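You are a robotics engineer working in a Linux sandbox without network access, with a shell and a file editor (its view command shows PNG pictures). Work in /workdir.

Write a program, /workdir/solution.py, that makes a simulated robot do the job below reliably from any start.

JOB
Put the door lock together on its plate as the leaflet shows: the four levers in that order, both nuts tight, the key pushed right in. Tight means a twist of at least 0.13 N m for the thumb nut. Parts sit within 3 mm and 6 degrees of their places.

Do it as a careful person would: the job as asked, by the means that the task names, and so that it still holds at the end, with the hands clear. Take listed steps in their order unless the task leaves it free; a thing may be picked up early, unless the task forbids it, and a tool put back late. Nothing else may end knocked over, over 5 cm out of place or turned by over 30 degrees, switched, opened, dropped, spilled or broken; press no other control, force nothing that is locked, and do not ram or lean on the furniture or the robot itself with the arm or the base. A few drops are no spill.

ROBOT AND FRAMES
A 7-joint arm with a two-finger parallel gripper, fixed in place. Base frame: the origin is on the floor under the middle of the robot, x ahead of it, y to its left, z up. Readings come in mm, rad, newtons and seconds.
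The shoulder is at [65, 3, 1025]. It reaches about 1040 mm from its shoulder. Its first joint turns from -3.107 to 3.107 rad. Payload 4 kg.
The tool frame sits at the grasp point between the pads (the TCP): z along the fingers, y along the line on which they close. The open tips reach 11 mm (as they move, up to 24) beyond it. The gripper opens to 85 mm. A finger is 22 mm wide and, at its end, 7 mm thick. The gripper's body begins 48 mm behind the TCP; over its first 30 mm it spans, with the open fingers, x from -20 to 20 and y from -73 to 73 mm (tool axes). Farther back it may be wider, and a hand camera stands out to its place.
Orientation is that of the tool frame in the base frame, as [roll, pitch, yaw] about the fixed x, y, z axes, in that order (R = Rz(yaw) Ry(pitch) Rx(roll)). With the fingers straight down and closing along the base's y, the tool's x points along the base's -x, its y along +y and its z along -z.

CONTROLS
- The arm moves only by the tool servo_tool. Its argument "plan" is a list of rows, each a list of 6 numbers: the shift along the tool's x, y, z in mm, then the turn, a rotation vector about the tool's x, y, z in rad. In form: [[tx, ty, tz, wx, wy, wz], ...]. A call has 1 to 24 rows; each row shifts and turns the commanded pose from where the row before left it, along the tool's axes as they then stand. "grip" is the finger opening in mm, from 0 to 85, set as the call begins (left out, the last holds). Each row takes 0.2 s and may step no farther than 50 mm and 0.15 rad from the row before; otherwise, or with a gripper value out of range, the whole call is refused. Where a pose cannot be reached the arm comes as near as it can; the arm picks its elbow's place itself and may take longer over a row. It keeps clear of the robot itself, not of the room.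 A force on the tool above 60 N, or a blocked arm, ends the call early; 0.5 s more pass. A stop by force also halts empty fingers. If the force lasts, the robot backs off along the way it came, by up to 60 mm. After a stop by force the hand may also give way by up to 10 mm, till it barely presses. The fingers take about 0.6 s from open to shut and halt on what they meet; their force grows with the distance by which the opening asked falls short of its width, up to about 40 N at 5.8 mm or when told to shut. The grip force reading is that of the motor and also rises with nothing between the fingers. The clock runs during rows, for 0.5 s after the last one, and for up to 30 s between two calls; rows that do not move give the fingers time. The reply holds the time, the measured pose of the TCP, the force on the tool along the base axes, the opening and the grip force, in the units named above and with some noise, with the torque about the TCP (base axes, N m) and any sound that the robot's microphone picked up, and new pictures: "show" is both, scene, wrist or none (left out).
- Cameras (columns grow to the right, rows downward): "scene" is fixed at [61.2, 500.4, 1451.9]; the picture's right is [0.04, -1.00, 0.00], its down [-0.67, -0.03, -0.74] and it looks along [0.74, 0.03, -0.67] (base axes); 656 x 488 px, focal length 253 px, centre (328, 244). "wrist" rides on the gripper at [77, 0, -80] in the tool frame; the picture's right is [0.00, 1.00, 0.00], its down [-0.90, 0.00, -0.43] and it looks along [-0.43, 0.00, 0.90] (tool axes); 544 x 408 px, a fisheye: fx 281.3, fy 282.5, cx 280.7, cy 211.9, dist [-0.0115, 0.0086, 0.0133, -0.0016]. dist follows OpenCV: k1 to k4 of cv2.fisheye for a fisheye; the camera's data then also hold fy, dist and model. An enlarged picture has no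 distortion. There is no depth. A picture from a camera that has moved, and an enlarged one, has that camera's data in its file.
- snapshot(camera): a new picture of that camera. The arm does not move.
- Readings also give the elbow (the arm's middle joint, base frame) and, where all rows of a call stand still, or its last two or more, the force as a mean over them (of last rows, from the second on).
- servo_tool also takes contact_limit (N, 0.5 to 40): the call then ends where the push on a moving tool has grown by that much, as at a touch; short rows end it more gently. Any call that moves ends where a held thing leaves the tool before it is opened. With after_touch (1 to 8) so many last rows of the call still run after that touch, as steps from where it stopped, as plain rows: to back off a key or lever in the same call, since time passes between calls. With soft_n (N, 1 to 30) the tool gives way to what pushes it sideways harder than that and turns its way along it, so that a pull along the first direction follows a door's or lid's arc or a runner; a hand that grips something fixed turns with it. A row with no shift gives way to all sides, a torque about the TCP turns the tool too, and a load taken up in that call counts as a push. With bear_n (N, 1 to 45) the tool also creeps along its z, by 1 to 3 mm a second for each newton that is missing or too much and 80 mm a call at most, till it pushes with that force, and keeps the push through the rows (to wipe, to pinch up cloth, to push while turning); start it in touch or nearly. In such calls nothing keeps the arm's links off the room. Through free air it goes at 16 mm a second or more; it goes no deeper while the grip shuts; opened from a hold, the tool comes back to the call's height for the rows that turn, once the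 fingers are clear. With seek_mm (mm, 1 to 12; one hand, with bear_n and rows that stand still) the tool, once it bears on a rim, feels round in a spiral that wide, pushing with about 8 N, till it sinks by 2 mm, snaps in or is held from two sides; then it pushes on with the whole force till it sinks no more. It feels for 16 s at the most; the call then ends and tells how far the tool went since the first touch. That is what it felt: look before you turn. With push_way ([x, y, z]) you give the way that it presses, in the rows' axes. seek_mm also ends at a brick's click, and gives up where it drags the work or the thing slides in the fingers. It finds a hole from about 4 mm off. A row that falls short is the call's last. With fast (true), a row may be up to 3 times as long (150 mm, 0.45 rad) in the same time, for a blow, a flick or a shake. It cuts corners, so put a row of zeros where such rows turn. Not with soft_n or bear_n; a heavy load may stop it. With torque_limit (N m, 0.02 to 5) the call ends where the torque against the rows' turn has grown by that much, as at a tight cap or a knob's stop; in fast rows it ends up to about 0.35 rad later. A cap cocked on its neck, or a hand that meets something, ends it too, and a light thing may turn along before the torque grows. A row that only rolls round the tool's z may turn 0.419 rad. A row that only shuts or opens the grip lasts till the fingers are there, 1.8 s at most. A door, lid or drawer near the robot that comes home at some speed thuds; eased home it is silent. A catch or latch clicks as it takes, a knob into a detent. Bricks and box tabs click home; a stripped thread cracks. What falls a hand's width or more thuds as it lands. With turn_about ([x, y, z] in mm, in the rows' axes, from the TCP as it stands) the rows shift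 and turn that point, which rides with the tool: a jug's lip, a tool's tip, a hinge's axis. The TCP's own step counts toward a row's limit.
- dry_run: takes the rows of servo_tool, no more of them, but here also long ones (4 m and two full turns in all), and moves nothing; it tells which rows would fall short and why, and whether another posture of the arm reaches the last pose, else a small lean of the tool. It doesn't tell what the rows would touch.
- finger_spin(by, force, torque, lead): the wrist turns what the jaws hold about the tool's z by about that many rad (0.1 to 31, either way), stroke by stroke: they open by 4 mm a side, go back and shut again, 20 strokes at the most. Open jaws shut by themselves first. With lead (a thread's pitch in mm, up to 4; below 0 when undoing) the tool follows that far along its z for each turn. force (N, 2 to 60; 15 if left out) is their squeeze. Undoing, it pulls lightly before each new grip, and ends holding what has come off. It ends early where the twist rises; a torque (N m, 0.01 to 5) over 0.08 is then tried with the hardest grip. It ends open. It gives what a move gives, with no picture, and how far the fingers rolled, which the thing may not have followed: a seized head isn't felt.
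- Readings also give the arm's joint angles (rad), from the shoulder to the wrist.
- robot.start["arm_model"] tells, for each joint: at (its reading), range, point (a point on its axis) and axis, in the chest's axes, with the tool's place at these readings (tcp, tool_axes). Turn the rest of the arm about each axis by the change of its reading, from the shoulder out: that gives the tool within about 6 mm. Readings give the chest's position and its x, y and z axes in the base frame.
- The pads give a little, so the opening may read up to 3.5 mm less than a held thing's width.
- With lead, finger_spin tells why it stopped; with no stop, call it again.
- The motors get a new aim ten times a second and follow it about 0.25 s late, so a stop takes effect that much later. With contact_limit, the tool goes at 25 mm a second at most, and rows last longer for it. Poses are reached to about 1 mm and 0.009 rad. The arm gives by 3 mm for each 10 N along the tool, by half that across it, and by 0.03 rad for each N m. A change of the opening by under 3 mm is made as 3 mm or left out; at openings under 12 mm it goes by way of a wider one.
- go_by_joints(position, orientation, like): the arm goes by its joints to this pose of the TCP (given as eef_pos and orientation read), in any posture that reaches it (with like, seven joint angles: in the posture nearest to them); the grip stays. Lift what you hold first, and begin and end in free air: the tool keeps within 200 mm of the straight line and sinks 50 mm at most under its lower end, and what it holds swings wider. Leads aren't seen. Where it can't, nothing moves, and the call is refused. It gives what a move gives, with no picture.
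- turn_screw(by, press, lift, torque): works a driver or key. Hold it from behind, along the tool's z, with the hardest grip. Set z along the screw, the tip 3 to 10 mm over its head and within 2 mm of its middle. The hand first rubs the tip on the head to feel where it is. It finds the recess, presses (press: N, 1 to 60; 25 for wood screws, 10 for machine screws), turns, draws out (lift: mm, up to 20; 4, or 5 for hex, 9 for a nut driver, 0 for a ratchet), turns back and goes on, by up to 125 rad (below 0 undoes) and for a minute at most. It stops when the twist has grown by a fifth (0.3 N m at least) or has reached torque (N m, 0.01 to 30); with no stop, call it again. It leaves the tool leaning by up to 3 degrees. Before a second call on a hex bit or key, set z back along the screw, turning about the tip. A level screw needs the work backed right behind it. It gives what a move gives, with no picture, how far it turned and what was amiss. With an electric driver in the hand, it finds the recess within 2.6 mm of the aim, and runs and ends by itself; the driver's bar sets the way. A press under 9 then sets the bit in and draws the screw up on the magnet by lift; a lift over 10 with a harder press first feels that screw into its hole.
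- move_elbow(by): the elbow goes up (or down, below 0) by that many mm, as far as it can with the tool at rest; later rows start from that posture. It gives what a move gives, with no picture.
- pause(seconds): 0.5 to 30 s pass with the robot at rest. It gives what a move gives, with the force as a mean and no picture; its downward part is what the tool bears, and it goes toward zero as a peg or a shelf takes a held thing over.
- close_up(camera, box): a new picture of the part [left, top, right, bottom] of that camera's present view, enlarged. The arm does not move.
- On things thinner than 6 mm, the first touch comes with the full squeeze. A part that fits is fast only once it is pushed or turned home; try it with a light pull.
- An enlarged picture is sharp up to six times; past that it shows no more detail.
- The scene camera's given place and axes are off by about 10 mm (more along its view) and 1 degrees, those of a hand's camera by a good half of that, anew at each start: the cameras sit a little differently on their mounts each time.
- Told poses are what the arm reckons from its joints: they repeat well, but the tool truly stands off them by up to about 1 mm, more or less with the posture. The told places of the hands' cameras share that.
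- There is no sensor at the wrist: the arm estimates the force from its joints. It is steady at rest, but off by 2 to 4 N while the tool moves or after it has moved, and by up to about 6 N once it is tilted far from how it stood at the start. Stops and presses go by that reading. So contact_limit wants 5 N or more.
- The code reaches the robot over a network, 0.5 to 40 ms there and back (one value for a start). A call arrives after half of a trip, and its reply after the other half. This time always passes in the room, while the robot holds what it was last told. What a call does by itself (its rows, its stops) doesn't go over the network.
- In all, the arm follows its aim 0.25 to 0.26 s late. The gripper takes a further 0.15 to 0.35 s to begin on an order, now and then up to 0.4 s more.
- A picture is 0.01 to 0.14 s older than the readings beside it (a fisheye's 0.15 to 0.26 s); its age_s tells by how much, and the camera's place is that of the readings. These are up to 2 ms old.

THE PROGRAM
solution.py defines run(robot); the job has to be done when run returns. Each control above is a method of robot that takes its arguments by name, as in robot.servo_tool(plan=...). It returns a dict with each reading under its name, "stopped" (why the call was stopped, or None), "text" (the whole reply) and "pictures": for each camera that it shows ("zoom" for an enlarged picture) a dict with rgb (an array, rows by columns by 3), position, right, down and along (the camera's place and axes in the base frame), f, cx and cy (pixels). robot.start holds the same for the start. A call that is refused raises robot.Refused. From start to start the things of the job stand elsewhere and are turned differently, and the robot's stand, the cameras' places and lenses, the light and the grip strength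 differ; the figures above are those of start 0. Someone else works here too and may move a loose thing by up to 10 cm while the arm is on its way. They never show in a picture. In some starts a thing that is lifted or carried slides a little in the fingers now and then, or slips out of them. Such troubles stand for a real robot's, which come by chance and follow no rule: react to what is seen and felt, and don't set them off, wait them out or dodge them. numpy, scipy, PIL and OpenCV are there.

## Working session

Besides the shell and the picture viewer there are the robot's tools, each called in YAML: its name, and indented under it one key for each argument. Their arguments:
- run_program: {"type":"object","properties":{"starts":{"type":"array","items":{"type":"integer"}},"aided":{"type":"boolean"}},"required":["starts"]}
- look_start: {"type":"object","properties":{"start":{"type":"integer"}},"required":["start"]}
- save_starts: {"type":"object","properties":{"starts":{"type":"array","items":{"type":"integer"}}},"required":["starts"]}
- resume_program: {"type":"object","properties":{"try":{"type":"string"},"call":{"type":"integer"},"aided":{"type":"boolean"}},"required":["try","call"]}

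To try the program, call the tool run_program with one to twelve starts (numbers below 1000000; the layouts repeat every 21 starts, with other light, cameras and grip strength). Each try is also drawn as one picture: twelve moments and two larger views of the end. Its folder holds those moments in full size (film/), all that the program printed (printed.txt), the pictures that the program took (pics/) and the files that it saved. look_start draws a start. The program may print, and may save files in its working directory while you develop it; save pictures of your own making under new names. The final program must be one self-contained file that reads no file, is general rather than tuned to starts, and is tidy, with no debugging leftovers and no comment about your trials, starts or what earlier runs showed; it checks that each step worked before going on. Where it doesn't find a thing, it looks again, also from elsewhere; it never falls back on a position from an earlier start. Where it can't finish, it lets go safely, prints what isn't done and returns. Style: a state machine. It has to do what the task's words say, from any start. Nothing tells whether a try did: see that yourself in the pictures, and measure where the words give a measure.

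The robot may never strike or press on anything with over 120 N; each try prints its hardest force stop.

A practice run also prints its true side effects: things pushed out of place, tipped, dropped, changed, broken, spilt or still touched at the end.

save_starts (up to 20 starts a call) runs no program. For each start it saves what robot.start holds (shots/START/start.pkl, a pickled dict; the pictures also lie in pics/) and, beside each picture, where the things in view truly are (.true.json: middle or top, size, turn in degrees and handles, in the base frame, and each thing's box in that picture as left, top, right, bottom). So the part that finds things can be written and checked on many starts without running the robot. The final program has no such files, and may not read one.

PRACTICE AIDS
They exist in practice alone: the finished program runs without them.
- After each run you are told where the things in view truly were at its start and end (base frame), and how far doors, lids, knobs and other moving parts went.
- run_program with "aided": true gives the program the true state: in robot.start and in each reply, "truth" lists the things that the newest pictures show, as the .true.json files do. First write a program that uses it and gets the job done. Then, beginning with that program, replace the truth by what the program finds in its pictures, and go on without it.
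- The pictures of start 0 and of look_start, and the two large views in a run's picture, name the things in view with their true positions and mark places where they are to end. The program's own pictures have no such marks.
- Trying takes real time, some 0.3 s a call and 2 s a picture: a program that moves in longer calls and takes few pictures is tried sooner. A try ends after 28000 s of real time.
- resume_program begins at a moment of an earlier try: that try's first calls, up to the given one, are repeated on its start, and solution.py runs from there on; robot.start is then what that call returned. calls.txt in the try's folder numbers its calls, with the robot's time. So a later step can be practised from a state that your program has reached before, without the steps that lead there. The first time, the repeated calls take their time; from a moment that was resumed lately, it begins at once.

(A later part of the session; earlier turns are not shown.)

```bash
cd /workdir && cat src/d_parts.py src/e_arm.py
```

```text
# ----------------------------------------------------------------------------------------- the parts

Grasp = collections.namedtuple('Grasp', 'cost pose width')
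Step = collections.namedtuple('Step', 'name kind seat hover lifts')
TILTS = (0, 10, -10, 20, -20, 30, -30, 40, -40, 45, -45, 50, -50, 57, -57)
EVERY_WAY = sorted(range(-180, 180, 15), key=abs)
UPRIGHT, LYING, FLIPPED = np.eye(4), turn('y', 90), turn('y', 180)


def facing(x, y, z, yaws, roll=0):
    """Frames at a point of a part whose y axes are lines that the fingers may close along."""
    return [shift(x, y, z) @ turn('x', roll) @ turn('z', yaw) for yaw in yaws]


def pinches(cost, frames, width, face, lowest, tilts=TILTS, offsets=(0,), quarters=(0, 2)):
    """Grasps whose pads close on the origin of a frame, in the part's frame; the more they cover, the less they cost.

    face holds half the length and half the height of what the part offers to a pad, quarters the sides of that
    face that may be uppermost, and lowest the heights over its lower edge that the fingertips may reach down to.
    """
    across, back = np.meshgrid(np.arange(-10.75, 11, 0.5), np.arange(0.25, 36, 0.5))
    pad = np.c_[across.ravel(), np.zeros(across.size), finger_reach(width) - back.ravel()]
    sure = (np.abs(across.ravel()) < 10) & (back.ravel() > 0.5)
    grasps = []
    for quarter, tilt in itertools.product(quarters, tilts):
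        x, _, z = carry(turn('y', tilt) @ DOWN, pad).T
        length, height = face[::(-1) ** quarter]
        for (rank, low), offset in itertools.product(enumerate(lowest), offsets):
            rise = low + 0.3 - height - z.min()
            level = np.abs(z + rise) < height
            aside = offset - x[level].sum() / max(level.sum(), 1)
            area = (level & sure & (np.abs(x + aside) < length)).sum() / 4
            pose = turn('y', 90 * quarter) @ shift(aside, 0, rise) @ turn('y', tilt) @ DOWN
            grasps += [Grasp(cost + abs(tilt) / 10 + rank / 2 + abs(offset) / 6 + 50 / area, frame @ pose, width)
                       for frame in frames if area > 3]
    return grasps


class Kind:
    """A sort of part: how it looks, how it may lie and how it may be taken.

    tint is its colour against the bench's, within spread, and outline its rough shape from above.  rests holds
    the turns in which it may be put down, the best first, each with the lean from which it falls back into it.
    leans holds the turns in which it lies about as long as it has not fallen.
    """

    def __init__(self, name, shape, tint, spread, outline, grasps, rests, leans=(UPRIGHT,), is_round=False):
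        self.name, self.shape, self.tint, self.spread, self.outline = name, shape, np.array(tint), spread, outline
        self.grasps = sorted(grasps, key=lambda grasp: grasp.cost)
        self.rests, self.leans, self.is_round = rests, leans, is_round
        self.corners = shape.boxes.corners()
        self.middle, self.size = (self.corners.min(0) + self.corners.max(0)) / 2, np.ptp(self.corners, axis=0)
        self.is_flat = self.size[0] > 2 * self.size[2]

    def mismatch(self, tints):
        return np.linalg.norm((tints - self.tint) / self.spread, axis=-1)

    def misfit(self, pose, ideal):
        """How far the part's extremities are from where they should be: across and up."""
        points = np.array([[0, 0, 0], 2 * self.middle]) if self.is_round else self.corners
        miss = carry(pose, points) - carry(ideal, points)
        return np.linalg.norm(miss[:, :2], axis=1).max(), max(miss[:, 2], key=abs)

    def laid(self, rotation, place):
        """The pose in which the part, turned like this, has its lowest point level with the place and its middle over it."""
        pose = shift(*(place - carry(rotation, self.middle))) @ rotation
        return raised(pose, place[2] - carry(pose, self.corners)[:, 2].min())

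    def guesses(self, place, yaw):
        """Poses in which the part may lie on this place, pointing about this way."""
        yaws = [yaw] if self.is_round else yaw + np.add.outer((0, 180), (0, -5, 5, -10, 10)).ravel()
        return [self.laid(turn('z', angle) @ lean, place) for lean in self.leans for angle in yaws]

    def tumbles(self, place, like=None):
        """Poses in which the part may have come to lie on this place after a fall, or those that point like this one."""
        pitches = (0, 15, -15, 30, -30) + (() if self.is_flat else (50, -50)) + (70, -70, 90, -90) * self.is_round
        rolls = (0,) if self.is_round else sorted((0, 15, -15, 180, *range(30, 180, 30), *range(-30, -180, -30)), key=abs)
        turns = [turn('z', yaw) @ turn('y', pitch) @ turn('x', roll) @ (UPRIGHT if self.is_flat else LYING)
                 for pitch in pitches for roll in rolls
                 for yaw in np.arange(0, 360, 360 / np.ceil(0.65 * max(*self.size, 30) * np.cos(np.radians(pitch))))]
        length = 0 if self.is_flat else 2
        return [self.laid(rotation, place) for rotation in turns if like is None or abs(rotation[:3, length] @ like[:3, length]) > 0.82]

    def squared(self, pose, way):
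        """A round part's pose, spun about its axis so that its y axis points this way."""
        x, y, _ = way @ pose[:3, :3]
        return pose @ turn('z', np.degrees(np.arctan2(-x, y))) if self.is_round and np.hypot(x, y) > 0.1 else pose

    def releases(self, held, width, rest, limit):
        """How a part held like this can be let go over a level top at the origin, to end in this rest: (cost, lean, tool)."""
        held, hand = self.squared(held, np.array([0, 1, 0])), open_hand(width, 2, 0.5).corners()
        righting = untwist(swing((rest @ inverse(held))[:3, 2], -UP))
        for lean in np.minimum(np.linspace(0, limit, 6), np.degrees(np.linalg.norm(righting))):
            tool = self.laid(twist(unit(righting) * np.radians(lean)) @ rest, np.zeros(3)) @ inverse(held)
            lift = max(0.5, 0.2 - carry(tool, hand)[:, 2].min())
            if lift < 12 and angle_between(tool[:3, 2], -UP) < 65:
                yield lean / 8 + lift / 2 + angle_between(tool[:3, 2], -UP) / 12, lean, raised(tool, lift)


class Thing:
    """A part and where it is."""

    def __init__(self, kind, pose, share=1.0, fallen=False):
        self.kind, self.pose, self.share, self.fallen = kind, pose, share, fallen

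    @property
    def boxes(self):
        return self.kind.shape.boxes.at(self.pose)

    @property
    def middle(self):
        return carry(self.pose, self.kind.middle)


def lever(name, belly, gate, tint, spread):
    grasps = pinches(3, facing(27.5, 0, 1.5, (90, -90)), 75, (4, 1.5), (-4, -2.8, -1.7, -0.6, -0.1), range(-55, 56, 5),
                     (0, 2, -2, 4, -4), range(4))
    for cost, place in ((0, 34), (1, 29), (1, 39), (2, 24), (2, 44), (3, 8), (4, 3), (3, 59), (4, 62)):
        bulge = belly * (20 < place < 48)
        grasps += pinches(cost, facing(place, -bulge / 2, 1.5, (0, 180)), 21 + bulge, (8, 1.5), (-2, -1.2, -0.5, 0.3))
    for place in (30, 15, 45, 0, 58):
        grasps += pinches(3, facing(place, 0, 1.5, (0, 180), 90), 3, (8, 10), (8, 14), quarters=range(4))
    leans = [turn(*lean) for lean in (('x', 0), ('x', 27), ('x', -27), ('y', 10), ('y', -10))]
    return Kind(name, lever_shape(belly, gate), tint, spread, rounded(-37, 37, 11, 3), grasps, ((UPRIGHT, 75), (FLIPPED, 45)), leans)


def bolt():
    grasps = pinches(2, facing(90, 0, 9, (90, -90)), 36, (10, 4), (0, 2), TILTS[:7], (0, 6, -6), (0, 1, 3))
    for (cost, place, top), (extra, yaw) in itertools.product(((0, 64, 4), (0.5, 72, 13), (1, 84, 13), (1.5, 98, 13), (3, 45, 4)),
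                                                              ((0, 180), (1.5, 0))):
        grasps += pinches(cost + extra, facing(place, 0, top / 2, [yaw]), 20.8, (10, top / 2), (0.7, -0.5) if top == 4 else (1.5, 4))
    for place, top in ((90, 13), (55, 4), (25, 4)):
        grasps += pinches(3, facing(place, 0, top / 2, (0, 180), 90), top, (10, 10), (6, 12))
    return Kind('bolt', bolt_shape(), (-0.14, 0.34, 0.25), (0.15, 0.16, 0.8), rounded(-60, 60, 10.5, 1), grasps,
                ((UPRIGHT, 75), (FLIPPED, 30)))


def cover():
    grasps = [grasp for x in (0, 15, -15, 30, -30)
              for grasp in pinches(abs(x) / 12, facing(x, 0, 12.5, (0, 180)), 58, (20, 12.5), (6, 13))]
    grasps += pinches(3, facing(0, 0, 12.5, (0, 180), 90), 25, (40, 29), (40,))
    return Kind('cover', cover_shape(), (-0.72, 0.1, -0.65), (0.25, 0.25, 0.7), rounded(-57, 57, 29, 3), grasps,
                ((UPRIGHT, 60), (FLIPPED, 30)))


def sleeve():
    frames = facing(0, 0, 11, EVERY_WAY)
    grasps = pinches(0, frames, 14, (3, 11), (7, 3, 12), quarters=[0])
    grasps += pinches(0, frames, 14, (3, 11), (-3, -1.5), offsets=(0, 5, -5), quarters=(1, 3))
    return Kind('sleeve', sleeve_shape(), (0.04, -0.5, -0.1), (0.09, 0.28, 1.2), circle(0, 0, 8), grasps,
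                ((UPRIGHT, 8), (LYING, 30), (inverse(LYING), 30)), is_round=True)


def nut():
    frames = facing(0, 0, 6.75, EVERY_WAY)
    grasps = pinches(0, frames, 19, (3, 6.75), (2.5, 5)) + pinches(0, frames, 19, (3, 6.75), (-4.5, -2), quarters=(1, 3))
    return Kind('nut', nut_shape(), (0.03, -0.4, 0.15), (0.09, 0.22, 1.0), circle(0, 0, 10), grasps,
                ((UPRIGHT, 22), (LYING, 22), (inverse(LYING), 22)), is_round=True)


def key():
    grasps = pinches(0, facing(0, 0, 55, (0, 180)), 3.4, (10, 12), (3,), TILTS[:7], quarters=range(4))
    grasps += pinches(3, facing(0, 0, 54, (90, -90)), 26, (1.7, 4), (-4, -8), quarters=(0, 2))
    for roll in (0, 7, -7, 14, -14, 20, -20):
        frames = facing(0, 0, 55, (90 + roll, roll - 90))
        grasps += pinches(1 + abs(roll) / 10, frames, 26, (1.7, 4), (-4, -3.2, -2.4, -1.6), quarters=(1, 3))
    grasps += pinches(15, facing(0, 0, 28, EVERY_WAY), 6.6, (1.5, 6), (-3, -2), TILTS[:5], quarters=(1, 3))
    return Kind('key', key_shape(), (-0.14, 0.34, 0.2), (0.15, 0.2, 0.9), circle(0, 0, 8), grasps,
                ((turn('x', -90), 70), (turn('x', 90), 45)))


BOLT, COVER, SLEEVE, NUT, KEY = bolt(), cover(), sleeve(), nut(), key()
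LEVERS = (lever('brass lever', 2, 45.1, (0.03, -0.4, 0.05), (0.08, 0.17, 0.7)),
          lever('blued lever', 5, 45.7, (-0.52, 0.85, -0.45), (0.25, 0.3, 0.9)),
          lever('copper lever', 4, 46.3, (0.48, -0.4, -0.5), (0.17, 0.25, 0.8)),
          lever('black lever', 3, 46.9, (-0.15, 0.35, -1.0), (0.15, 0.2, 0.5)))
KINDS = (BOLT, COVER) + LEVERS + (NUT, SLEEVE, KEY)
SIDES = ('left', 'right')
STEPS = ([Step('bolt', BOLT, shift(*PINS[0][:2]), 27, (0.5, 7))]
         + [Step(kind.name, kind, shift(*PINS[0][:2], height), 27 - height, (1, 16.5 - height))
            for height, kind in zip((4, 7, 10, 13), LEVERS)]
         + [Step(side + ' sleeve', SLEEVE, shift(*stud), 41, (1, 8)) for side, stud in zip(SIDES, STUDS)]
         + [Step('cover', COVER, shift(), 41, (0.3, 3))]
         + [Step(side + ' nut', NUT, shift(*stud, 25), 16, (3, 4)) for side, stud in zip(SIDES, STUDS)]
         + [Step('key', KEY, shift(*BUSH, 1.5), 31, (2, 3))])


# ------------------------------------------------------------------------------------------- the arm

STILL = [0.0] * 6
CAMERA_PLACE = (77.0, 0.0, -80.5)


class Trouble(Exception):
    """A step did not go as planned."""


def camera_of(data):
    pose = shift(*data['position'])
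    pose[:3, :3] = Rotation.from_matrix(np.c_[data['right'], data['down'], data['along']]).as_matrix()
    return pose


class Arm:
    """Moves the tool, takes pictures, and knows which poses the arm reaches with its elbow up."""

    def __init__(self, robot):
        self.robot, self.lens, self.offset = robot, robot.start['pictures']['wrist'], np.zeros(3)
        self.note(robot.start)
        self.told_mount = self.mount = inverse(self.pose) @ camera_of(self.lens)
        self.told_mount[:3, 3] = CAMERA_PLACE
        model = robot.start['arm_model']
        points = np.array(model['point']) + robot.start['chest position']
        self.shoulder = np.r_[points[0, :2], points[1, 2]]
        self.upper, self.fore = np.linalg.norm(points[3] - points[1]), np.linalg.norm(points[5] - points[3])
        self.hand = np.linalg.norm(np.array(model['tcp']) + robot.start['chest position'] - points[5])
        self.limits = np.array(model['range'])

    def rest(self):
        """The arm lags behind its aim and pictures behind the readings, so it has to have stood still for a moment."""
        if not self.rested:
            self.note(self.robot.pause(seconds=1.0))
            self.rested = True

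    def note(self, reply):
        self.reply, self.rested = reply, False
        self.pose = shift(*(reply['eef_pos'] + self.offset))
        self.pose[:3, :3] = Rotation.from_euler('xyz', reply['orientation']).as_matrix()
        self.opening = float(np.clip(reply['grip_width'], 0, 85))
        return reply

    def joints_for(self, pose, spare=0.1):
        """Joint angles with the elbow up, or None where they don't leave this much to spare."""
        wrist = pose[:3, 3] - self.hand * pose[:3, 2] - self.shoulder
        distance = np.linalg.norm(wrist)
        bend = (distance ** 2 - self.upper ** 2 - self.fore ** 2) / (2 * self.upper * self.fore)
        if not np.cos(self.limits[3, 1] - 0.05 - spare) < bend < np.cos(0.28 + spare):
            return None
        elbow, base = np.arccos(bend), np.arctan2(wrist[1], wrist[0])
        lean = np.arccos(wrist[2] / distance) - np.arctan2(self.fore * np.sin(elbow), self.upper + self.fore * bend)
        rest = (turn('y', -np.degrees(lean + elbow)) @ turn('z', -np.degrees(base)) @ pose @ turn('z', 180))[:3, :3]
        joints = np.array([base, lean, 0, elbow, -np.arctan2(rest[1, 2], rest[0, 2]), np.arccos(np.clip(rest[2, 2], -1, 1)),
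                           -np.arctan2(rest[2, 1], -rest[2, 0])])
        within = (np.abs(joints) < self.limits[:, 1] - spare)[[0, 1, 5]].all()
        return joints if within and joints[5] * np.cos(joints[4]) > -0.15 - (0.1 - spare) else None

    def at_ease(self, pose):
        """Whether the arm reaches the pose with its wrist well bent."""
        joints = self.joints_for(pose)
        return joints is not None and joints[5] * np.cos(joints[4]) > 0.15

    def contorted(self):
        joints = self.reply['joint angles']
        return abs(joints[2]) > 1.1 or self.at_ease(self.pose) and (joints[5] < 0 or abs(joints[4]) > 2.2)

    def bearing(self, point):
        return np.degrees(np.arctan2(*(point - self.shoulder)[1::-1]))

    def turn_to(self, goal):
        """By how many degrees the tool has to swivel to get to this pose, the way round that its last joint allows."""
        joints = self.reply['joint angles']
        sides = [self.bearing(pose[:3, 3] - self.hand * pose[:3, 2]) for pose in (self.pose, goal)]
        wound = sides[0] + np.degrees(joints[6] + joints[4] * np.cos(joints[5]))
        return sides[1] + wrap(swivel(goal) - sides[1]) - wound - wrap(swivel(self.pose) - wound)

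    def follow(self, poses, **options):
        """Runs through the poses and comes to rest; says whether something stopped the arm."""
        rows = [untwist(inverse(a) @ b).tolist() for a, b in zip([self.pose] + poses, poses)]
        rows += [] if 'contact_limit' in options else [STILL] * 6
        for first in range(0, len(rows), 24):
            if self.note(self.robot.servo_tool(plan=rows[first:first + 24], **options))['stopped']:
                return True
        self.rested = 'contact_limit' not in options
        return False

    def move(self, goal, step=20.0, **options):
        self.rest()
        return self.follow(line(self.pose, goal, step), **options)

    def settle(self, goal):
        """Takes out what is left between the tool and its goal."""
        for _ in range(4):
            self.rest()
            error = untwist(inverse(self.pose) @ goal)
            if np.linalg.norm(error / (0.35, 0.35, 0.6, 0.007, 0.007, 0.007)) < 1:
                return
            if self.move(goal):
                raise Trouble('the arm was stopped')

    def grip(self, opening):
        self.note(self.robot.servo_tool(plan=[STILL] * 6, grip=float(opening)))
        self.rested = True

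    def lookout(self, bearing):
        """A pose in free air from which the camera looks out at this bearing."""
        return shift(*self.shoulder) @ turn('z', bearing) @ shift(340, 0, 20) @ turn('y', -40) @ DOWN

    def unwind(self):
        """Goes by the joints into the usual posture, at a lookout close by."""
        for side, height in itertools.product((0, 25, -25), (0, 50)):
            goal = raised(self.lookout(self.bearing(self.pose[:3, 3]) + side), height)
            angles = Rotation.from_matrix(goal[:3, :3]).as_euler('xyz')
            with contextlib.suppress(self.robot.Refused):
                self.note(self.robot.go_by_joints(position=goal[:3, 3].tolist(), orientation=angles.tolist(),
                                                  like=self.joints_for(goal, 0.0).tolist()))
                return

    def raise_elbow(self):
        if abs(self.reply['joint angles'][2]) > 0.3:
            self.note(self.robot.move_elbow(by=120))

    def picture(self, data):
        """Takes in a picture, and brings the tool's told place into line with the camera's."""
        tool = camera_of(data) @ inverse(self.told_mount)
        error = (tool - self.pose)[:3, 3]
        self.offset, self.pose = self.offset + error, shift(*error) @ self.pose
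        return Picture(data, tool, self.opening, self.mount)

    def snapshot(self):
        self.rest()
        return self.picture(self.robot.snapshot(camera='wrist')['pictures']['wrist'])

    def close_up(self, points):
        """An enlarged picture of the room that these points span."""
        self.rest()
        lens = Picture(self.lens, self.pose, self.opening, self.mount)
        pixels = np.clip(lens.project(points), 0, lens.size)
        half = min(max(np.ptp(pixels, axis=0).max() / 2 + 4, lens.size[0] / 12), 165)
        middle = (pixels.min(0) + pixels.max(0)) / 2
        box = np.r_[np.clip(middle - half, 0, lens.size - 40), np.clip(middle + half, 40, lens.size)]
        return self.picture(self.robot.close_up(camera='wrist', box=[int(side) for side in box])['pictures']['zoom'])
```

```bash
cd /workdir && cat src/f_bench.py
```

```text
# ----------------------------------------------------------------------- moving and looking at the bench

SIGHTS = ((0.3, 0.05), (-0.3, 0.5), (-0.3, 0.05), (0.3, 0.5), (0.0, 0.75), (0.6, 0.3), (-0.6, 0.3), (0.0, -0.3))
GOOD_FIT = 0.55
AT_REST, ANYHOW = (3, 3, 3, 12, 8, 4), (4, 4, 10, 12, 10, 6)


class Bench:
    """What is known of the bench, and how to move over it and look at it."""

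    def __init__(self, arm):
        self.arm = arm
        self.lock, self.level, self.fixed, self.wood = None, None, Boxes(), np.zeros(3)
        self.loose, self.built, self.mirages, self.carried = [], [], [], None

    def settle_on(self, lock):
        self.lock, self.level, self.fixed = lock, lock[2, 3] + BENCH, (furniture() + PLATE.boxes).at(lock)

    def obstacles(self, without=None):
        return sum((thing.boxes for thing in self.loose + self.built if thing is not without), self.fixed)

    def blockers(self, without=None):
        return self.obstacles(without).grown(-1.5)

    def body(self):
        """All that moves with the tool, in the tool's frame."""
        return fingers(self.arm.opening) + WRIST + (self.carried.boxes if self.carried else Boxes())

    def clearance(self, pose, body, obstacles, spare=0.1):
        return -np.inf if self.arm.joints_for(pose, spare) is None else body.at(pose).gap(obstacles)

    def route(self, goal, step, margin=8.0):
        """The poses along the shortest of a few ways that keep clear of everything, also of parts that were moved."""
        arm, start, body, obstacles = self.arm, self.arm.pose, self.body(), self.obstacles()
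        ends = [(pose, body.at(pose).gap(obstacles) - 0.5) for pose in (start, goal)]
        strays = Boxes.of((*BENCH_TOP[0], *BENCH_TOP[1], BENCH, BENCH + 22)).at(self.lock)
        way_round = arm.turn_to(goal)

        def clear(poses, obstacles, growth):
            return all(self.clearance(pose, body, obstacles, 0.0)
                       >= min([margin] + [least + growth * np.linalg.norm(pose[:3, 3] - end[:3, 3]) for end, least in ends])
                       for pose in poses[::-1])

        def exits(end):
            home = unit((arm.shoulder - end[:3, 3]) * (1, 1, 0))
            poses = [end] + [raised(end, height) for height in (20, 40, 65, 95, 130)]
            poses += [end @ shift(z=-back) for back in (30, 60, 100, 150)]
            poses += [shift(*(home * back)) @ raised(end, height) for back, height in ((60, 30), (100, 80), (150, 150))]
            return [pose for pose in poses if clear(line(end, pose, 12), obstacles, 0)]

        ways = [[start, a, b, goal] for a, b in itertools.product(exits(start), exits(goal))]
        ways.sort(key=lambda way: np.linalg.norm(np.diff([pose[:3, 3] for pose in way], axis=0), axis=1).sum())
        for _, a, b, _ in ways:
            if clear(line(a, b, 12, way_round), obstacles + strays, 0.3):
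                return line(start, a, step) * (a is not start) + line(a, b, step, way_round) + line(b, goal, step) * (b is not goal)
        raise Trouble('there is no free way')

    def travel(self, goal):
        arm, step = self.arm, 18 if self.carried else 30
        arm.raise_elbow()
        arm.rest()
        if arm.contorted():
            note('UNWIND', arm.reply['joint angles'])
            arm.follow(self.route(shift(*(arm.lookout(arm.bearing(arm.pose[:3, 3])) - arm.pose)[:3, 3]) @ arm.pose, step))
            arm.unwind()
            arm.rest()
        for _ in range(2):
            if arm.follow(self.route(goal, step)):
                raise Trouble('the arm was stopped on its way')
            if np.linalg.norm(arm.pose[:3, 3] - goal[:3, 3]) < 4:
                return
        raise Trouble('the arm fell short')

    def viewpoint(self, target, sight, distance, yaws=None):
        """A tool pose from which the camera sees the target along this sight, which is given in the lock's frame."""
        arm, body, obstacles = self.arm, self.body(), self.obstacles()
        sight = self.lock[:3, :3] @ unit(np.r_[sight, -1.0])
        present = heading(arm.pose) - heading(self.lock)
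        yaws = yaws or sorted(range(0, 360, 30), key=lambda yaw: abs(wrap(yaw - present)))
        for share, yaw in itertools.product((0, 0.5, 1, 1.5), yaws):
            pose = (twist(share * untwist(swing(-UP, sight))) @ turn('z', heading(self.lock)) @ turn('x', 12 * share ** 2)
                    @ turn('z', yaw) @ DOWN)
            pose[:3, 3] = target - distance * sight - pose[:3, :3] @ arm.mount[:3, 3]
            x, y, z = sight @ pose[:3, :3]
            if -0.1 < -x / z < 0.5 and abs(y / z) < 0.5 and arm.at_ease(pose) and self.clearance(pose, body, obstacles) > 15:
                return pose
        return None

    def overlook(self):
        picture = self.arm.snapshot()
        view = BenchView(picture, self.lock)
        self.wood = view.wood
        return picture, view

    def scan(self):
        """Looks round from where the arm stands and brings the list of loose parts up to date."""
        picture, view = self.overlook()
        candidates = [(kind, score, pose) for kind in KINDS if self.wanted(kind)
                      for score, pose in view.candidates(kind, 0.25, 8 if kind.is_round else 3)]
        for thing in list(self.loose):
            shows = any(kind is thing.kind and np.linalg.norm((pose[:3, 3] - thing.middle)[:2]) < 14 for kind, _, pose in candidates)
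            if not shows and self.in_plain_view(picture, thing) and self.look_at(thing)[0] < GOOD_FIT:
                self.loose.remove(thing)
        for kind, _, pose in sorted(candidates, key=lambda item: (item[0].is_round, -item[1])):
            spot = Boxes.of((-2, 2, -2, 2, -12, 12)).at(pose)
            known = [thing for thing in self.loose + self.built if thing.share > 0.75]
            if (angle_between(pose[:3, 3] - view.eye, -UP) < 36 and self.missing(kind, 0.75)
                    and all(spot.gap(thing.boxes) > 2 for thing in known)):
                self.examine(kind, kind.guesses(np.r_[pose[:2, 3], self.level + (5 if kind in LEVERS else 1)], heading(pose)))

    def search(self, kind, last):
        """Looks from where the arm stands for a part that may lie anyhow: where its colour shows, and where it was last."""
        view = self.overlook()[1]
        for spot in [pose[:3, 3] for _, pose in view.candidates(kind, 0.15, 8)] + [last]:
            if self.missing(kind, 0.8) and angle_between(spot - view.eye, -UP) < 36:
                self.examine(kind, kind.tumbles(self.ground(view.eye, spot)), fallen=True)

    def ground(self, eye, point):
        """The place on the bench, or on what stands there, of a part that shows toward this point."""
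        obstacles, patch = self.obstacles(), np.mgrid[-8:9:8, -8:9:8, 20:21].reshape(3, -1).T
        for height in self.level + np.arange(70, 0, -3):
            place = eye + (point - eye) * (height - eye[2]) / (point[2] - eye[2])
            floor = max(np.median(obstacles.floors(place + patch)), self.level)
            if height < floor + 10:
                return np.r_[place[:2], floor]

    def in_plain_view(self, picture, thing):
        corners = thing.boxes.grown(2).corners()
        corners = corners[corners[:, 2] > thing.middle[2]]
        return (picture.shows(corners, self.blockers(thing)).all()
                and angle_between(thing.middle - picture.camera[:3, 3], -UP) < 32)

    def look_at(self, thing):
        """How well, and in which pose, a part shows close to where it is thought to be."""
        picture = self.arm.close_up(thing.boxes.grown(10).corners())
        share, pose = locate(thing.kind, [picture], [thing.pose], 4, self.blockers(thing), (1.5, 1.5, 0.2, 0.3, 0.3, 1))
        note('last look', share, untwist(inverse(thing.pose) @ pose))
        keep('last', thing.kind, [picture], pose)
        return share, pose

    def wanted(self, kind):
        """How many parts of this kind should lie about."""
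        return sum(step.kind is kind for step in STEPS[len(self.built) + bool(self.carried):])

    def things(self, kind):
        return [thing for thing in self.loose if thing.kind is kind]

    def missing(self, kind, least=0.0):
        return sum(thing.share > least for thing in self.things(kind)) < self.wanted(kind)

    def coloured(self, kind, pictures, pose, blockers):
        """Whether the colour within the outline is the kind's rather than another's."""
        tints = [picture.tint_of(kind.shape, pose, blockers) - self.wood for picture in pictures]
        return any(kind.mismatch(seen) < 1 + min(other.mismatch(seen) for other in KINDS) for seen in tints)

    def examine(self, kind, guesses, fallen=False):
        """Takes a close look at a place and notes the part if it is there."""
        picture = self.arm.close_up(carry(np.array(guesses), kind.shape.boxes.grown(18).corners()).reshape(-1, 3))
        radius, prior = (np.clip(0.35 * kind.size.max(), 14, 30), ANYHOW) if fallen else (14, AT_REST)
        share, pose = locate(kind, [picture], guesses, radius, self.blockers(), prior)
        thing = Thing(kind, pose, share, fallen)
        note('examine', kind.name, len(guesses), share, self.show(pose), self.coloured(kind, [picture], pose, self.blockers()), truth(kind, pose))
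        keep('examine', kind, [picture], pose)
        if share < GOOD_FIT or fallen and (share < 0.62 or not self.coloured(kind, [picture], pose, self.blockers())):
            return
        alike = [other for other in self.loose + self.built + self.mirages if not fallen or kind.mismatch(other.kind.tint) < 2]
        rivals = [other for other in alike if thing.boxes.grown(-1.2).gap(other.boxes.grown(-1.2)) < 0
                  or other.kind is kind and np.linalg.norm(other.middle - thing.middle) < 10]
        if all(other.share < share for other in rivals):
            self.loose = [other for other in self.loose if other not in rivals] + [thing]
            if len(self.things(kind)) > self.wanted(kind):
                self.loose.remove(min(self.things(kind), key=lambda other: other.share))

    def show(self, pose):
        local = inverse(self.lock) @ pose
        return np.r_[local[:3, 3], Rotation.from_matrix(local[:3, :3]).as_euler('xyz', degrees=True)].round(1)

    def views_of(self, thing, count, margin):
        """Enlarged pictures of a part from different sides."""
        pictures, used, outline = [], [], carry(thing.pose, thing.kind.shape.points)
        for sight in SIGHTS:
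            if len(used) == count or any(np.hypot(*np.subtract(sight, other)) < 0.44 for other in used):
                continue
            pose = self.viewpoint(thing.middle, sight, 200)
            if pose is not None and self.blockers(thing).hide((pose @ self.arm.mount)[:3, 3], outline).mean() < 0.6:
                self.travel(pose)
                pictures.append(self.arm.close_up(thing.boxes.grown(margin).corners()))
                used.append(sight)
        if not pictures:
            raise Trouble(f'the {thing.kind.name} cannot be looked at')
        return pictures

    def measure(self, thing, guesses):
        """Finds a loose part's exact pose; says whether it is there, and forgets it if it is not."""
        kind, blockers = thing.kind, self.blockers(thing)
        if thing.fallen:
            pictures = self.views_of(thing, 3, 18)
            tumbles = [shift(*(thing.middle - carry(pose, kind.middle))) @ pose for pose in kind.tumbles(thing.middle, thing.pose)]
            share, pose = locate(kind, pictures, [thing.pose] + tumbles, 16, blockers, ANYHOW)
        else:
            pictures = self.views_of(thing, 2, 12)
            share, pose = locate(kind, pictures, [thing.pose] + guesses, 12, blockers, AT_REST)
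        note('measure', kind.name, share, self.show(pose), len(pictures), self.coloured(kind, pictures, pose, blockers), truth(kind, pose))
        keep('measure', kind, pictures, pose)
        if share > GOOD_FIT and self.coloured(kind, pictures, pose, blockers):
            thing.pose, thing.share = self.grounded(kind, pose), share
            return True
        self.loose.remove(thing)
        self.mirages += [Thing(kind, thing.pose, min(thing.share + 0.05, 0.85))] * thing.fallen
        return False

    def confirm(self, kind, pose):
        """The part, noted as a loose one, if it is about in this pose; a key may have turned in its hole."""
        thing = Thing(kind, pose)
        self.loose.append(thing)
        spins = [pose @ turn('z', angle) for angle in range(-75, 76, 15) if kind is KEY]
        return thing if self.measure(thing, spins) else None

    def in_keyhole(self, pose):
        tip = (inverse(self.lock @ shift(*BUSH)) @ pose)[:3, 3]
        return np.hypot(*tip[:2]) < 6 and tip[2] < 12 and angle_between(pose[:3, 2], UP) < 12

    def grounded(self, kind, pose):
        """The pose made exact where the part lies flat on the bench, and settled where it looks the same both ways round."""
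        middle = carry(pose, kind.middle)
        if kind is SLEEVE and pose[:3, 2] @ (UP + 0.4 * unit(self.arm.shoulder - middle)) < 0:
            pose = pose @ shift(*2 * kind.middle) @ FLIPPED
        if kind is KEY and self.in_keyhole(pose) and abs(wrap(heading(pose) - heading(self.lock))) > 90:
            pose = pose @ turn('z', 180)
        pose = kind.squared(pose, np.cross(UP, pose[:3, 2]))
        for rest, _ in kind.rests if kind is not KEY else ():
            up = pose[:3, :3] @ rest[2, :3]
            flat = kind.laid(swing(up, UP) @ pose, np.r_[middle[:2], self.level])
            if angle_between(up, UP) < (6 if kind.is_round else 2.5) and abs(carry(flat, kind.middle)[2] - middle[2]) < 1.3:
                return flat
        return pose
```

```bash
cd /workdir && sed -n 1,290p src/g_job.py
```

```text
# ------------------------------------------------------------------------------------------- the job

PATIENCE = 16
FAIR_GRASP = 7
NUDGES = ((0, 0), (0, 0), (0.6, 0), (-0.6, 0), (0, 0.6), (0, -0.6))
NUT_TORQUES = (0.2, 0.2, 0.18, 0.16, 0.15, 0.15)


class State(enum.Enum):
    FIND_PLATE = enum.auto()
    CALIBRATE = enum.auto()
    SURVEY = enum.auto()
    HUNT = enum.auto()
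    LOCATE = enum.auto()
    DRAG = enum.auto()
    PICK = enum.auto()
    SET_DOWN = enum.auto()
    ALIGN = enum.auto()
    INSERT = enum.auto()
    TIGHTEN = enum.auto()
    PRESS = enum.auto()
    RELEASE = enum.auto()
    CHECK = enum.auto()
    RECOVER = enum.auto()
    FINISH = enum.auto()
    DONE = enum.auto()


class Job:
    """The state machine; each state is a method that returns the next state."""

    def __init__(self, robot):
        self.robot, self.arm = robot, Arm(robot)
        self.bench = Bench(self.arm)
        self.part = self.plan = self.width = self.seat = self.lift = self.plate = None
        self.doubted, self.traces, self.secured, self.undone = np.zeros(3), [], False, []
        self.visits = collections.Counter()

    def run(self, state=State.FIND_PLATE):
        while state is not State.DONE:
            self.visits[state] += 1
            if self.visits[state] > PATIENCE:
                state = State.FINISH
            note('STATE', state.name, self)
            try:
                state = getattr(self, state.name.lower())()
            except (Trouble, self.robot.Refused) as trouble:
                print(f'{state.name.lower()}: {trouble}')
                state = State.RECOVER

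    @property
    def step(self):
        return STEPS[len(self.bench.built)]

    # The plate and the camera

    def find_plate(self):
        arm = self.arm
        first = arm.bearing(arm.pose[:3, 3])
        if arm.contorted():
            arm.unwind()
        for bearing in (0, 45, -45, 90, -90):
            arm.raise_elbow()
            arm.rest()
            goal = arm.lookout(first + bearing)
            arm.follow(line(arm.pose, goal, 30, arm.turn_to(goal)))
            for _, pose in plate_candidates(arm.snapshot(), 763):
                if pose[:3, 1] @ (pose[:3, 3] - arm.shoulder) < 0:
                    pose = pose @ turn('z', 180)
                pose = pose @ shift(x=6)
                picture = arm.close_up(PLATE.boxes.at(pose).grown(30).corners())
                match, pose = best_of(picture.search(PLATE, [pose @ turn('z', a) for a in np.arange(-6, 7, 1.5)], 18))
                if match > 0.55:
                    self.bench.settle_on(pose)
                    return State.CALIBRATE
        raise Trouble('the plate is not to be seen')

    def calibrate(self):
        """Finds the plate's pose and the camera's mount together, from views all round."""
        arm, bench = self.arm, self.bench
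        pictures, x, share, rough = [], np.zeros(12), 0.0, bench.lock
        prior = np.r_[10, 10, 8, 0.004, 0.004, 0.05, 4, 4, 8, 0.01, 0.01, 0.01]
        for yaw, front, side, distance in ((90, 5, 0, 250), (110, 28, 0, 210), (180, 5, 15, 200), (180, 5, -25, 190),
                                           (0, 5, 25, 190), (0, 5, -15, 200)):
            for outward in (0, 8, 16, 24):
                pose = bench.lock @ turn('x', front + outward) @ turn('y', side) @ turn('z', yaw) @ DOWN
                pose = pose @ shift(*(distance * unit(np.array([0.2, 0, -1])) - arm.mount[:3, 3]))
                if arm.at_ease(pose) and bench.clearance(pose, bench.body(), bench.obstacles()) > 15:
                    break
            else:
                continue
            bench.travel(pose)
            pictures.append(arm.close_up(PLATE.boxes.at(bench.lock).corners()))
            if len(pictures) == 1:
                rough = best_of(pictures[0].search(PLATE, [rough @ turn('z', a) for a in np.arange(-6, 7, 1.5)], 30))[1]
            x, share = fit_edges(PLATE, pictures, lambda x: ([rough @ twist(x[:6])] * len(pictures), arm.told_mount @ twist(x[6:])),
                                 prior, (7, 5, 4, 3, 2, 1.5, 1, 0.6, 0.5), start=x)
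            arm.mount = arm.told_mount @ twist(x[6:])
            lock = rough @ twist(x[:6])
            bench.settle_on(shift(*lock[:3, 3]) @ turn('z', heading(lock)))
        note('calibrated', len(pictures), share, bench.lock[:3, 3], x[6:9], np.degrees(x[3:5]))
        if len(pictures) < 3 or share < 0.55:
            raise Trouble('the pictures of the plate do not agree')
        return State.SURVEY

    # Finding and taking a part

    def survey(self):
        bench = self.bench
        for x in (290, 170, 50, -70, -185):
            pose = bench.viewpoint(carry(bench.lock, np.array([x, -50, BENCH])), (-0.05, 0.05), 300, (0, 180, 30, 150, 90))
            if pose is not None:
                bench.travel(pose)
                if x == 290 and bench.wanted(KEY) > len(bench.things(KEY)):
                    bench.examine(KEY, [bench.lock @ shift(*KEY_BLOCK)])
                bench.scan()
        return State.LOCATE

    def hunt(self):
        """Looks for a part that fell or is missing: in its seat, where it was taken from, and then all over the bench."""
        bench, kind, seat = self.bench, self.step.kind, self.bench.lock @ self.step.seat
        last = np.r_[carry((self.traces or [seat])[-1], kind.middle)[:2], bench.level]
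        for pose in [seat] + self.traces[-2:-1]:
            part = np.linalg.norm((carry(pose, kind.middle) - last)[:2]) < 40 and bench.confirm(kind, pose)
            if part:
                part.fallen = True
                return State.LOCATE
        places = [carry(bench.lock, np.array([x, y, BENCH])) for x in range(-180, 301, 120) for y in (-130, 45)]
        places.sort(key=lambda place: np.linalg.norm(place - last))
        for sight, place in itertools.product(((0.05, 0.05), (0.3, 0.35), (-0.3, 0.35)), [last] + places):
            pose = bench.viewpoint(place, sight, 280)
            if pose is not None:
                bench.travel(pose)
                bench.search(kind, last)
                if not bench.missing(kind):
                    break
        return State.LOCATE if bench.things(kind) else State.FINISH

    def locate(self):
        bench, kind = self.bench, self.step.kind
        if not bench.things(kind):
            print(f'locate: the {kind.name} is not to be seen')
            return State.HUNT if self.visits[State.SURVEY] else State.SURVEY
        seat = (bench.lock @ self.step.seat)[:3, 3]
        part = self.part = min(bench.things(kind), key=lambda thing: np.linalg.norm(thing.middle - seat))
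        place = np.r_[part.middle[:2], part.boxes.corners()[:, 2].min()]
        found = bench.measure(part, [] if kind is KEY else kind.guesses(place, heading(part.pose)))
        self.traces.append(part.pose)
        if found and self.is_done(part):
            return self.next_step(part)
        if not found:
            print(f'locate: the {kind.name} is no longer in its place')
        bench.scan()
        if part not in bench.loose:
            return State.HUNT if part.fallen else State.LOCATE
        cost, *self.plan = self.choose_grasp(part)
        awkward = cost == np.inf or cost > FAIR_GRASP and not part.fallen
        drag = self.choose_drag(part, cost) if awkward and kind.is_flat and self.visits[State.DRAG] < 5 else None
        if not drag and cost == np.inf:
            raise Trouble(f'the {kind.name} cannot be reached')
        self.plan = drag or self.plan
        note('plan', cost, bool(drag))
        return State.DRAG if drag else State.PICK

    def room_at(self, tool, width, obstacles):
        """The cost and the opening with which the hand can come to this pose and close, or None."""
        if any(self.arm.joints_for(tool @ shift(z=-back)) is None for back in (0, 55)):
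            return None
        for cost, play, margin in ((0, 6, 3.0), (1, 4, 2.0), (3, 2.5, 0.8)):
            opening = min(85, max(width + 2 * play, 14))
            hand = padded_hand(opening, width, margin)
            if all(hand.at(tool @ shift(z=-back)).gap(obstacles) > 0 for back in (0, 25, 55)):
                return cost + 3 * (not self.arm.at_ease(tool)), opening
        return None

    def seating(self, held, width, seats=None, margin=0.8):
        """How a part held like this can go in: (cost, seat in the lock's frame, height to let go at), or None."""
        bench, step = self.bench, self.step
        if angle_between(held[:3, 2], -UP) > (6 if step.kind is NUT else 60):
            return None
        hand, obstacles = open_hand(width, margin, margin), bench.obstacles(self.part)
        yaws = [90 + yaw - swivel(inverse(held)) for yaw in EVERY_WAY] if step.kind.is_round else [0]
        for lift, seat in itertools.product(np.arange(*step.lifts, 0.7), seats or [step.seat @ turn('z', yaw) for yaw in yaws]):
            tools = [bench.lock @ raised(seat, height) @ inverse(held) for height in (lift, step.hover)]
            if all(bench.clearance(tool, hand, obstacles) > 0 for tool in tools):
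                return lift / 5, seat, lift
        return None

    def sequel(self, part, grasp):
        """The cost of what follows a grasp: the part goes straight in, or has to be put down once, or twice."""
        kind, held, detour = part.kind, inverse(grasp.pose), 8 + 8 * part.fallen + 6 * self.visits[State.SET_DOWN]
        seating = self.seating(held, grasp.width)
        return seating[0] if seating else detour if any(kind.releases(held, grasp.width, *kind.rests[0])) else 3 * detour

    def choose_grasp(self, part):
        """The best grasp, with its cost and its opening."""
        obstacles, best = self.bench.obstacles(part), (np.inf, None, None)
        for grasp in part.kind.grasps:
            tool = part.pose @ grasp.pose
            lean = np.degrees(np.arccos(np.clip(-tool[2, 2], -1, 1)))
            room = lean < 62 and grasp.cost + lean / 30 < best[0] and self.room_at(tool, grasp.width, obstacles)
            if room and grasp.cost + lean / 30 + room[0] < best[0]:
                cost = grasp.cost + lean / 30 + room[0] + self.sequel(part, grasp)
                best = min(best, (cost, grasp, room[1]), key=lambda item: item[0])
        return best

    def pressing(self, point, obstacles):
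        """Tool poses that set a corner of the shut fingertips on a point, the most upright first."""
        poses = []
        for lean, yaw in itertools.product((12, -12, 20, 25, 30, 35, 40), (-90, 90)):
            pose = turn('z', heading(self.bench.lock)) @ turn('x', lean) @ turn('z', yaw) @ DOWN
            corners = carry(pose, np.array([[side, 0, finger_reach(0)] for side in (-11, 11)]))
            poses.append(shift(*(point - corners[corners[:, 2].argmin()])) @ pose)
        return [pose for pose in poses if all(self.bench.clearance(raised(pose, height), SHUT_HAND, obstacles) > 0 for height in (0, 25))]

    def choose_drag(self, part, cost):
        """How to slide a part to where it is easier to take: the tool's pose on it and the shift, or None."""
        bench, obstacles, face = self.bench, self.bench.obstacles(part), part.boxes.part([0])
        half, normal = face.halves[0, 2], part.pose[:3, 2] * np.sign(part.pose[2, 2])
        supports = bench.fixed.grown((-2.5, 6, 0))
        limits = np.array(BENCH_TOP) + (30, 0)
        points = face.centres + (np.mgrid[-1:1:41j, -1:1:11j, :1].reshape(3, -1).T * (face.halves - 2.5)) @ face.axes[0].T
        floors = supports.floors(points)
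        floor = floors[points[:, 2] - half - floors < 5].max(initial=0)
        uphill = -normal * (1, 1, 0)
        aim = part.middle + (60 * uphill if angle_between(normal, UP) > 15 else -5 * bench.lock[:3, 1])
        point = min(points[abs(floors - floor) < 1], key=lambda point: np.linalg.norm(point - aim), default=aim)
        flat = shift(*point[:2], floor + half) @ swing(normal, UP) @ shift(*-point) @ part.pose
        walls = obstacles.part(obstacles.tops > floor + 1)
        tools = self.pressing(np.r_[point[:2], floor + 2 * half], obstacles)

        def awkwardness(move):
            moved = Thing(part.kind, shift(*move) @ flat)
            place, room = carry(inverse(bench.lock), moved.middle)[:2], moved.boxes.gap(walls, 15)
            outside = (place - np.clip(place, *limits.T)).any()
            return (max(place[1] - 15, 0) + 15 - room) / 5 + np.linalg.norm(move) / 100 + 50 * outside, room

        now, least = awkwardness(np.zeros(3))
        best = (min(cost, 60) + now - 1, None)
        for angle in range(0, 360, 10) if least > -1 else ():
            ends, free = [], tools
            for distance in range(5, 160, 5):
                move = distance * (bench.lock @ turn('z', angle))[:3, 0]
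                score, room = awkwardness(move)
                free = [tool for tool in free if bench.clearance(shift(*move) @ tool, SHUT_HAND, obstacles) > 0]
                if not free or room < min(least, 2) or abs(supports.floors((point + move)[None])[0] - floor) > 1:
                    break
                ends += [(-score, (free[0], move))] * (distance >= 20)
            if ends and -best_of(ends)[0] < min(best[0], now + 0.5):
                score, drag = best_of(ends)
                pose, part.pose = part.pose, shift(*drag[1]) @ flat
                best = min(best, (min(self.choose_grasp(part)[0], 60) - score, drag), key=lambda item: item[0])
                part.pose = pose
        return best[1]

    def still_there(self):
        """A last look at the part from close by; a poor one is overruled once the part was found in the same place again."""
        share, pose = self.bench.look_at(self.part)
        middle = self.part.middle
        if share > GOOD_FIT and np.linalg.norm(carry(pose, self.part.kind.middle) - middle) < 2.5:
            self.part.pose = pose
        elif np.linalg.norm(middle - self.doubted) > 2:
            print(f'the {self.part.kind.name} seems to have moved')
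            self.doubted = middle
            return False
        return True

    def drag(self):
        """Presses the shut fingertips on the part and slides it along."""
        arm, bench, (tool, move) = self.arm, self.bench, self.plan
        note('drag', bench.show(tool), bench.lock[:3, :3].T @ move)
        arm.grip(0)
        bench.travel(raised(tool, 25))
        if not self.still_there():
            return State.LOCATE
        lead, tool = shift(*-3 * unit(move)), raised(tool, -3)
        if arm.move(lead @ raised(tool, 6), 3, contact_limit=12):
            raise Trouble('the fingers met something')
        stopped = arm.follow(line(arm.pose, tool, 1.5) + line(tool, shift(*move) @ tool, 4), contact_limit=30)
        note('dragged', stopped, arm.reply['contact_force'])
        keep('dragged', self.part.kind, [arm.close_up(self.part.boxes.at(shift(*move)).grown(20).corners())], shift(*move) @ self.part.pose)
        self.part.pose = shift(*((arm.pose - tool)[:3, 3] * (1, 1, 0))) @ self.part.pose
        arm.move(raised(arm.pose, 25), 4)
        return State.LOCATE

    def pick(self):
        arm, bench, part, (grasp, opening) = self.arm, self.bench, self.part, self.plan
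        note('grasp', bench.show(bench.lock @ grasp.pose), grasp.width, opening)
        arm.grip(opening)
        bench.travel(part.pose @ grasp.pose @ shift(z=-55))
```

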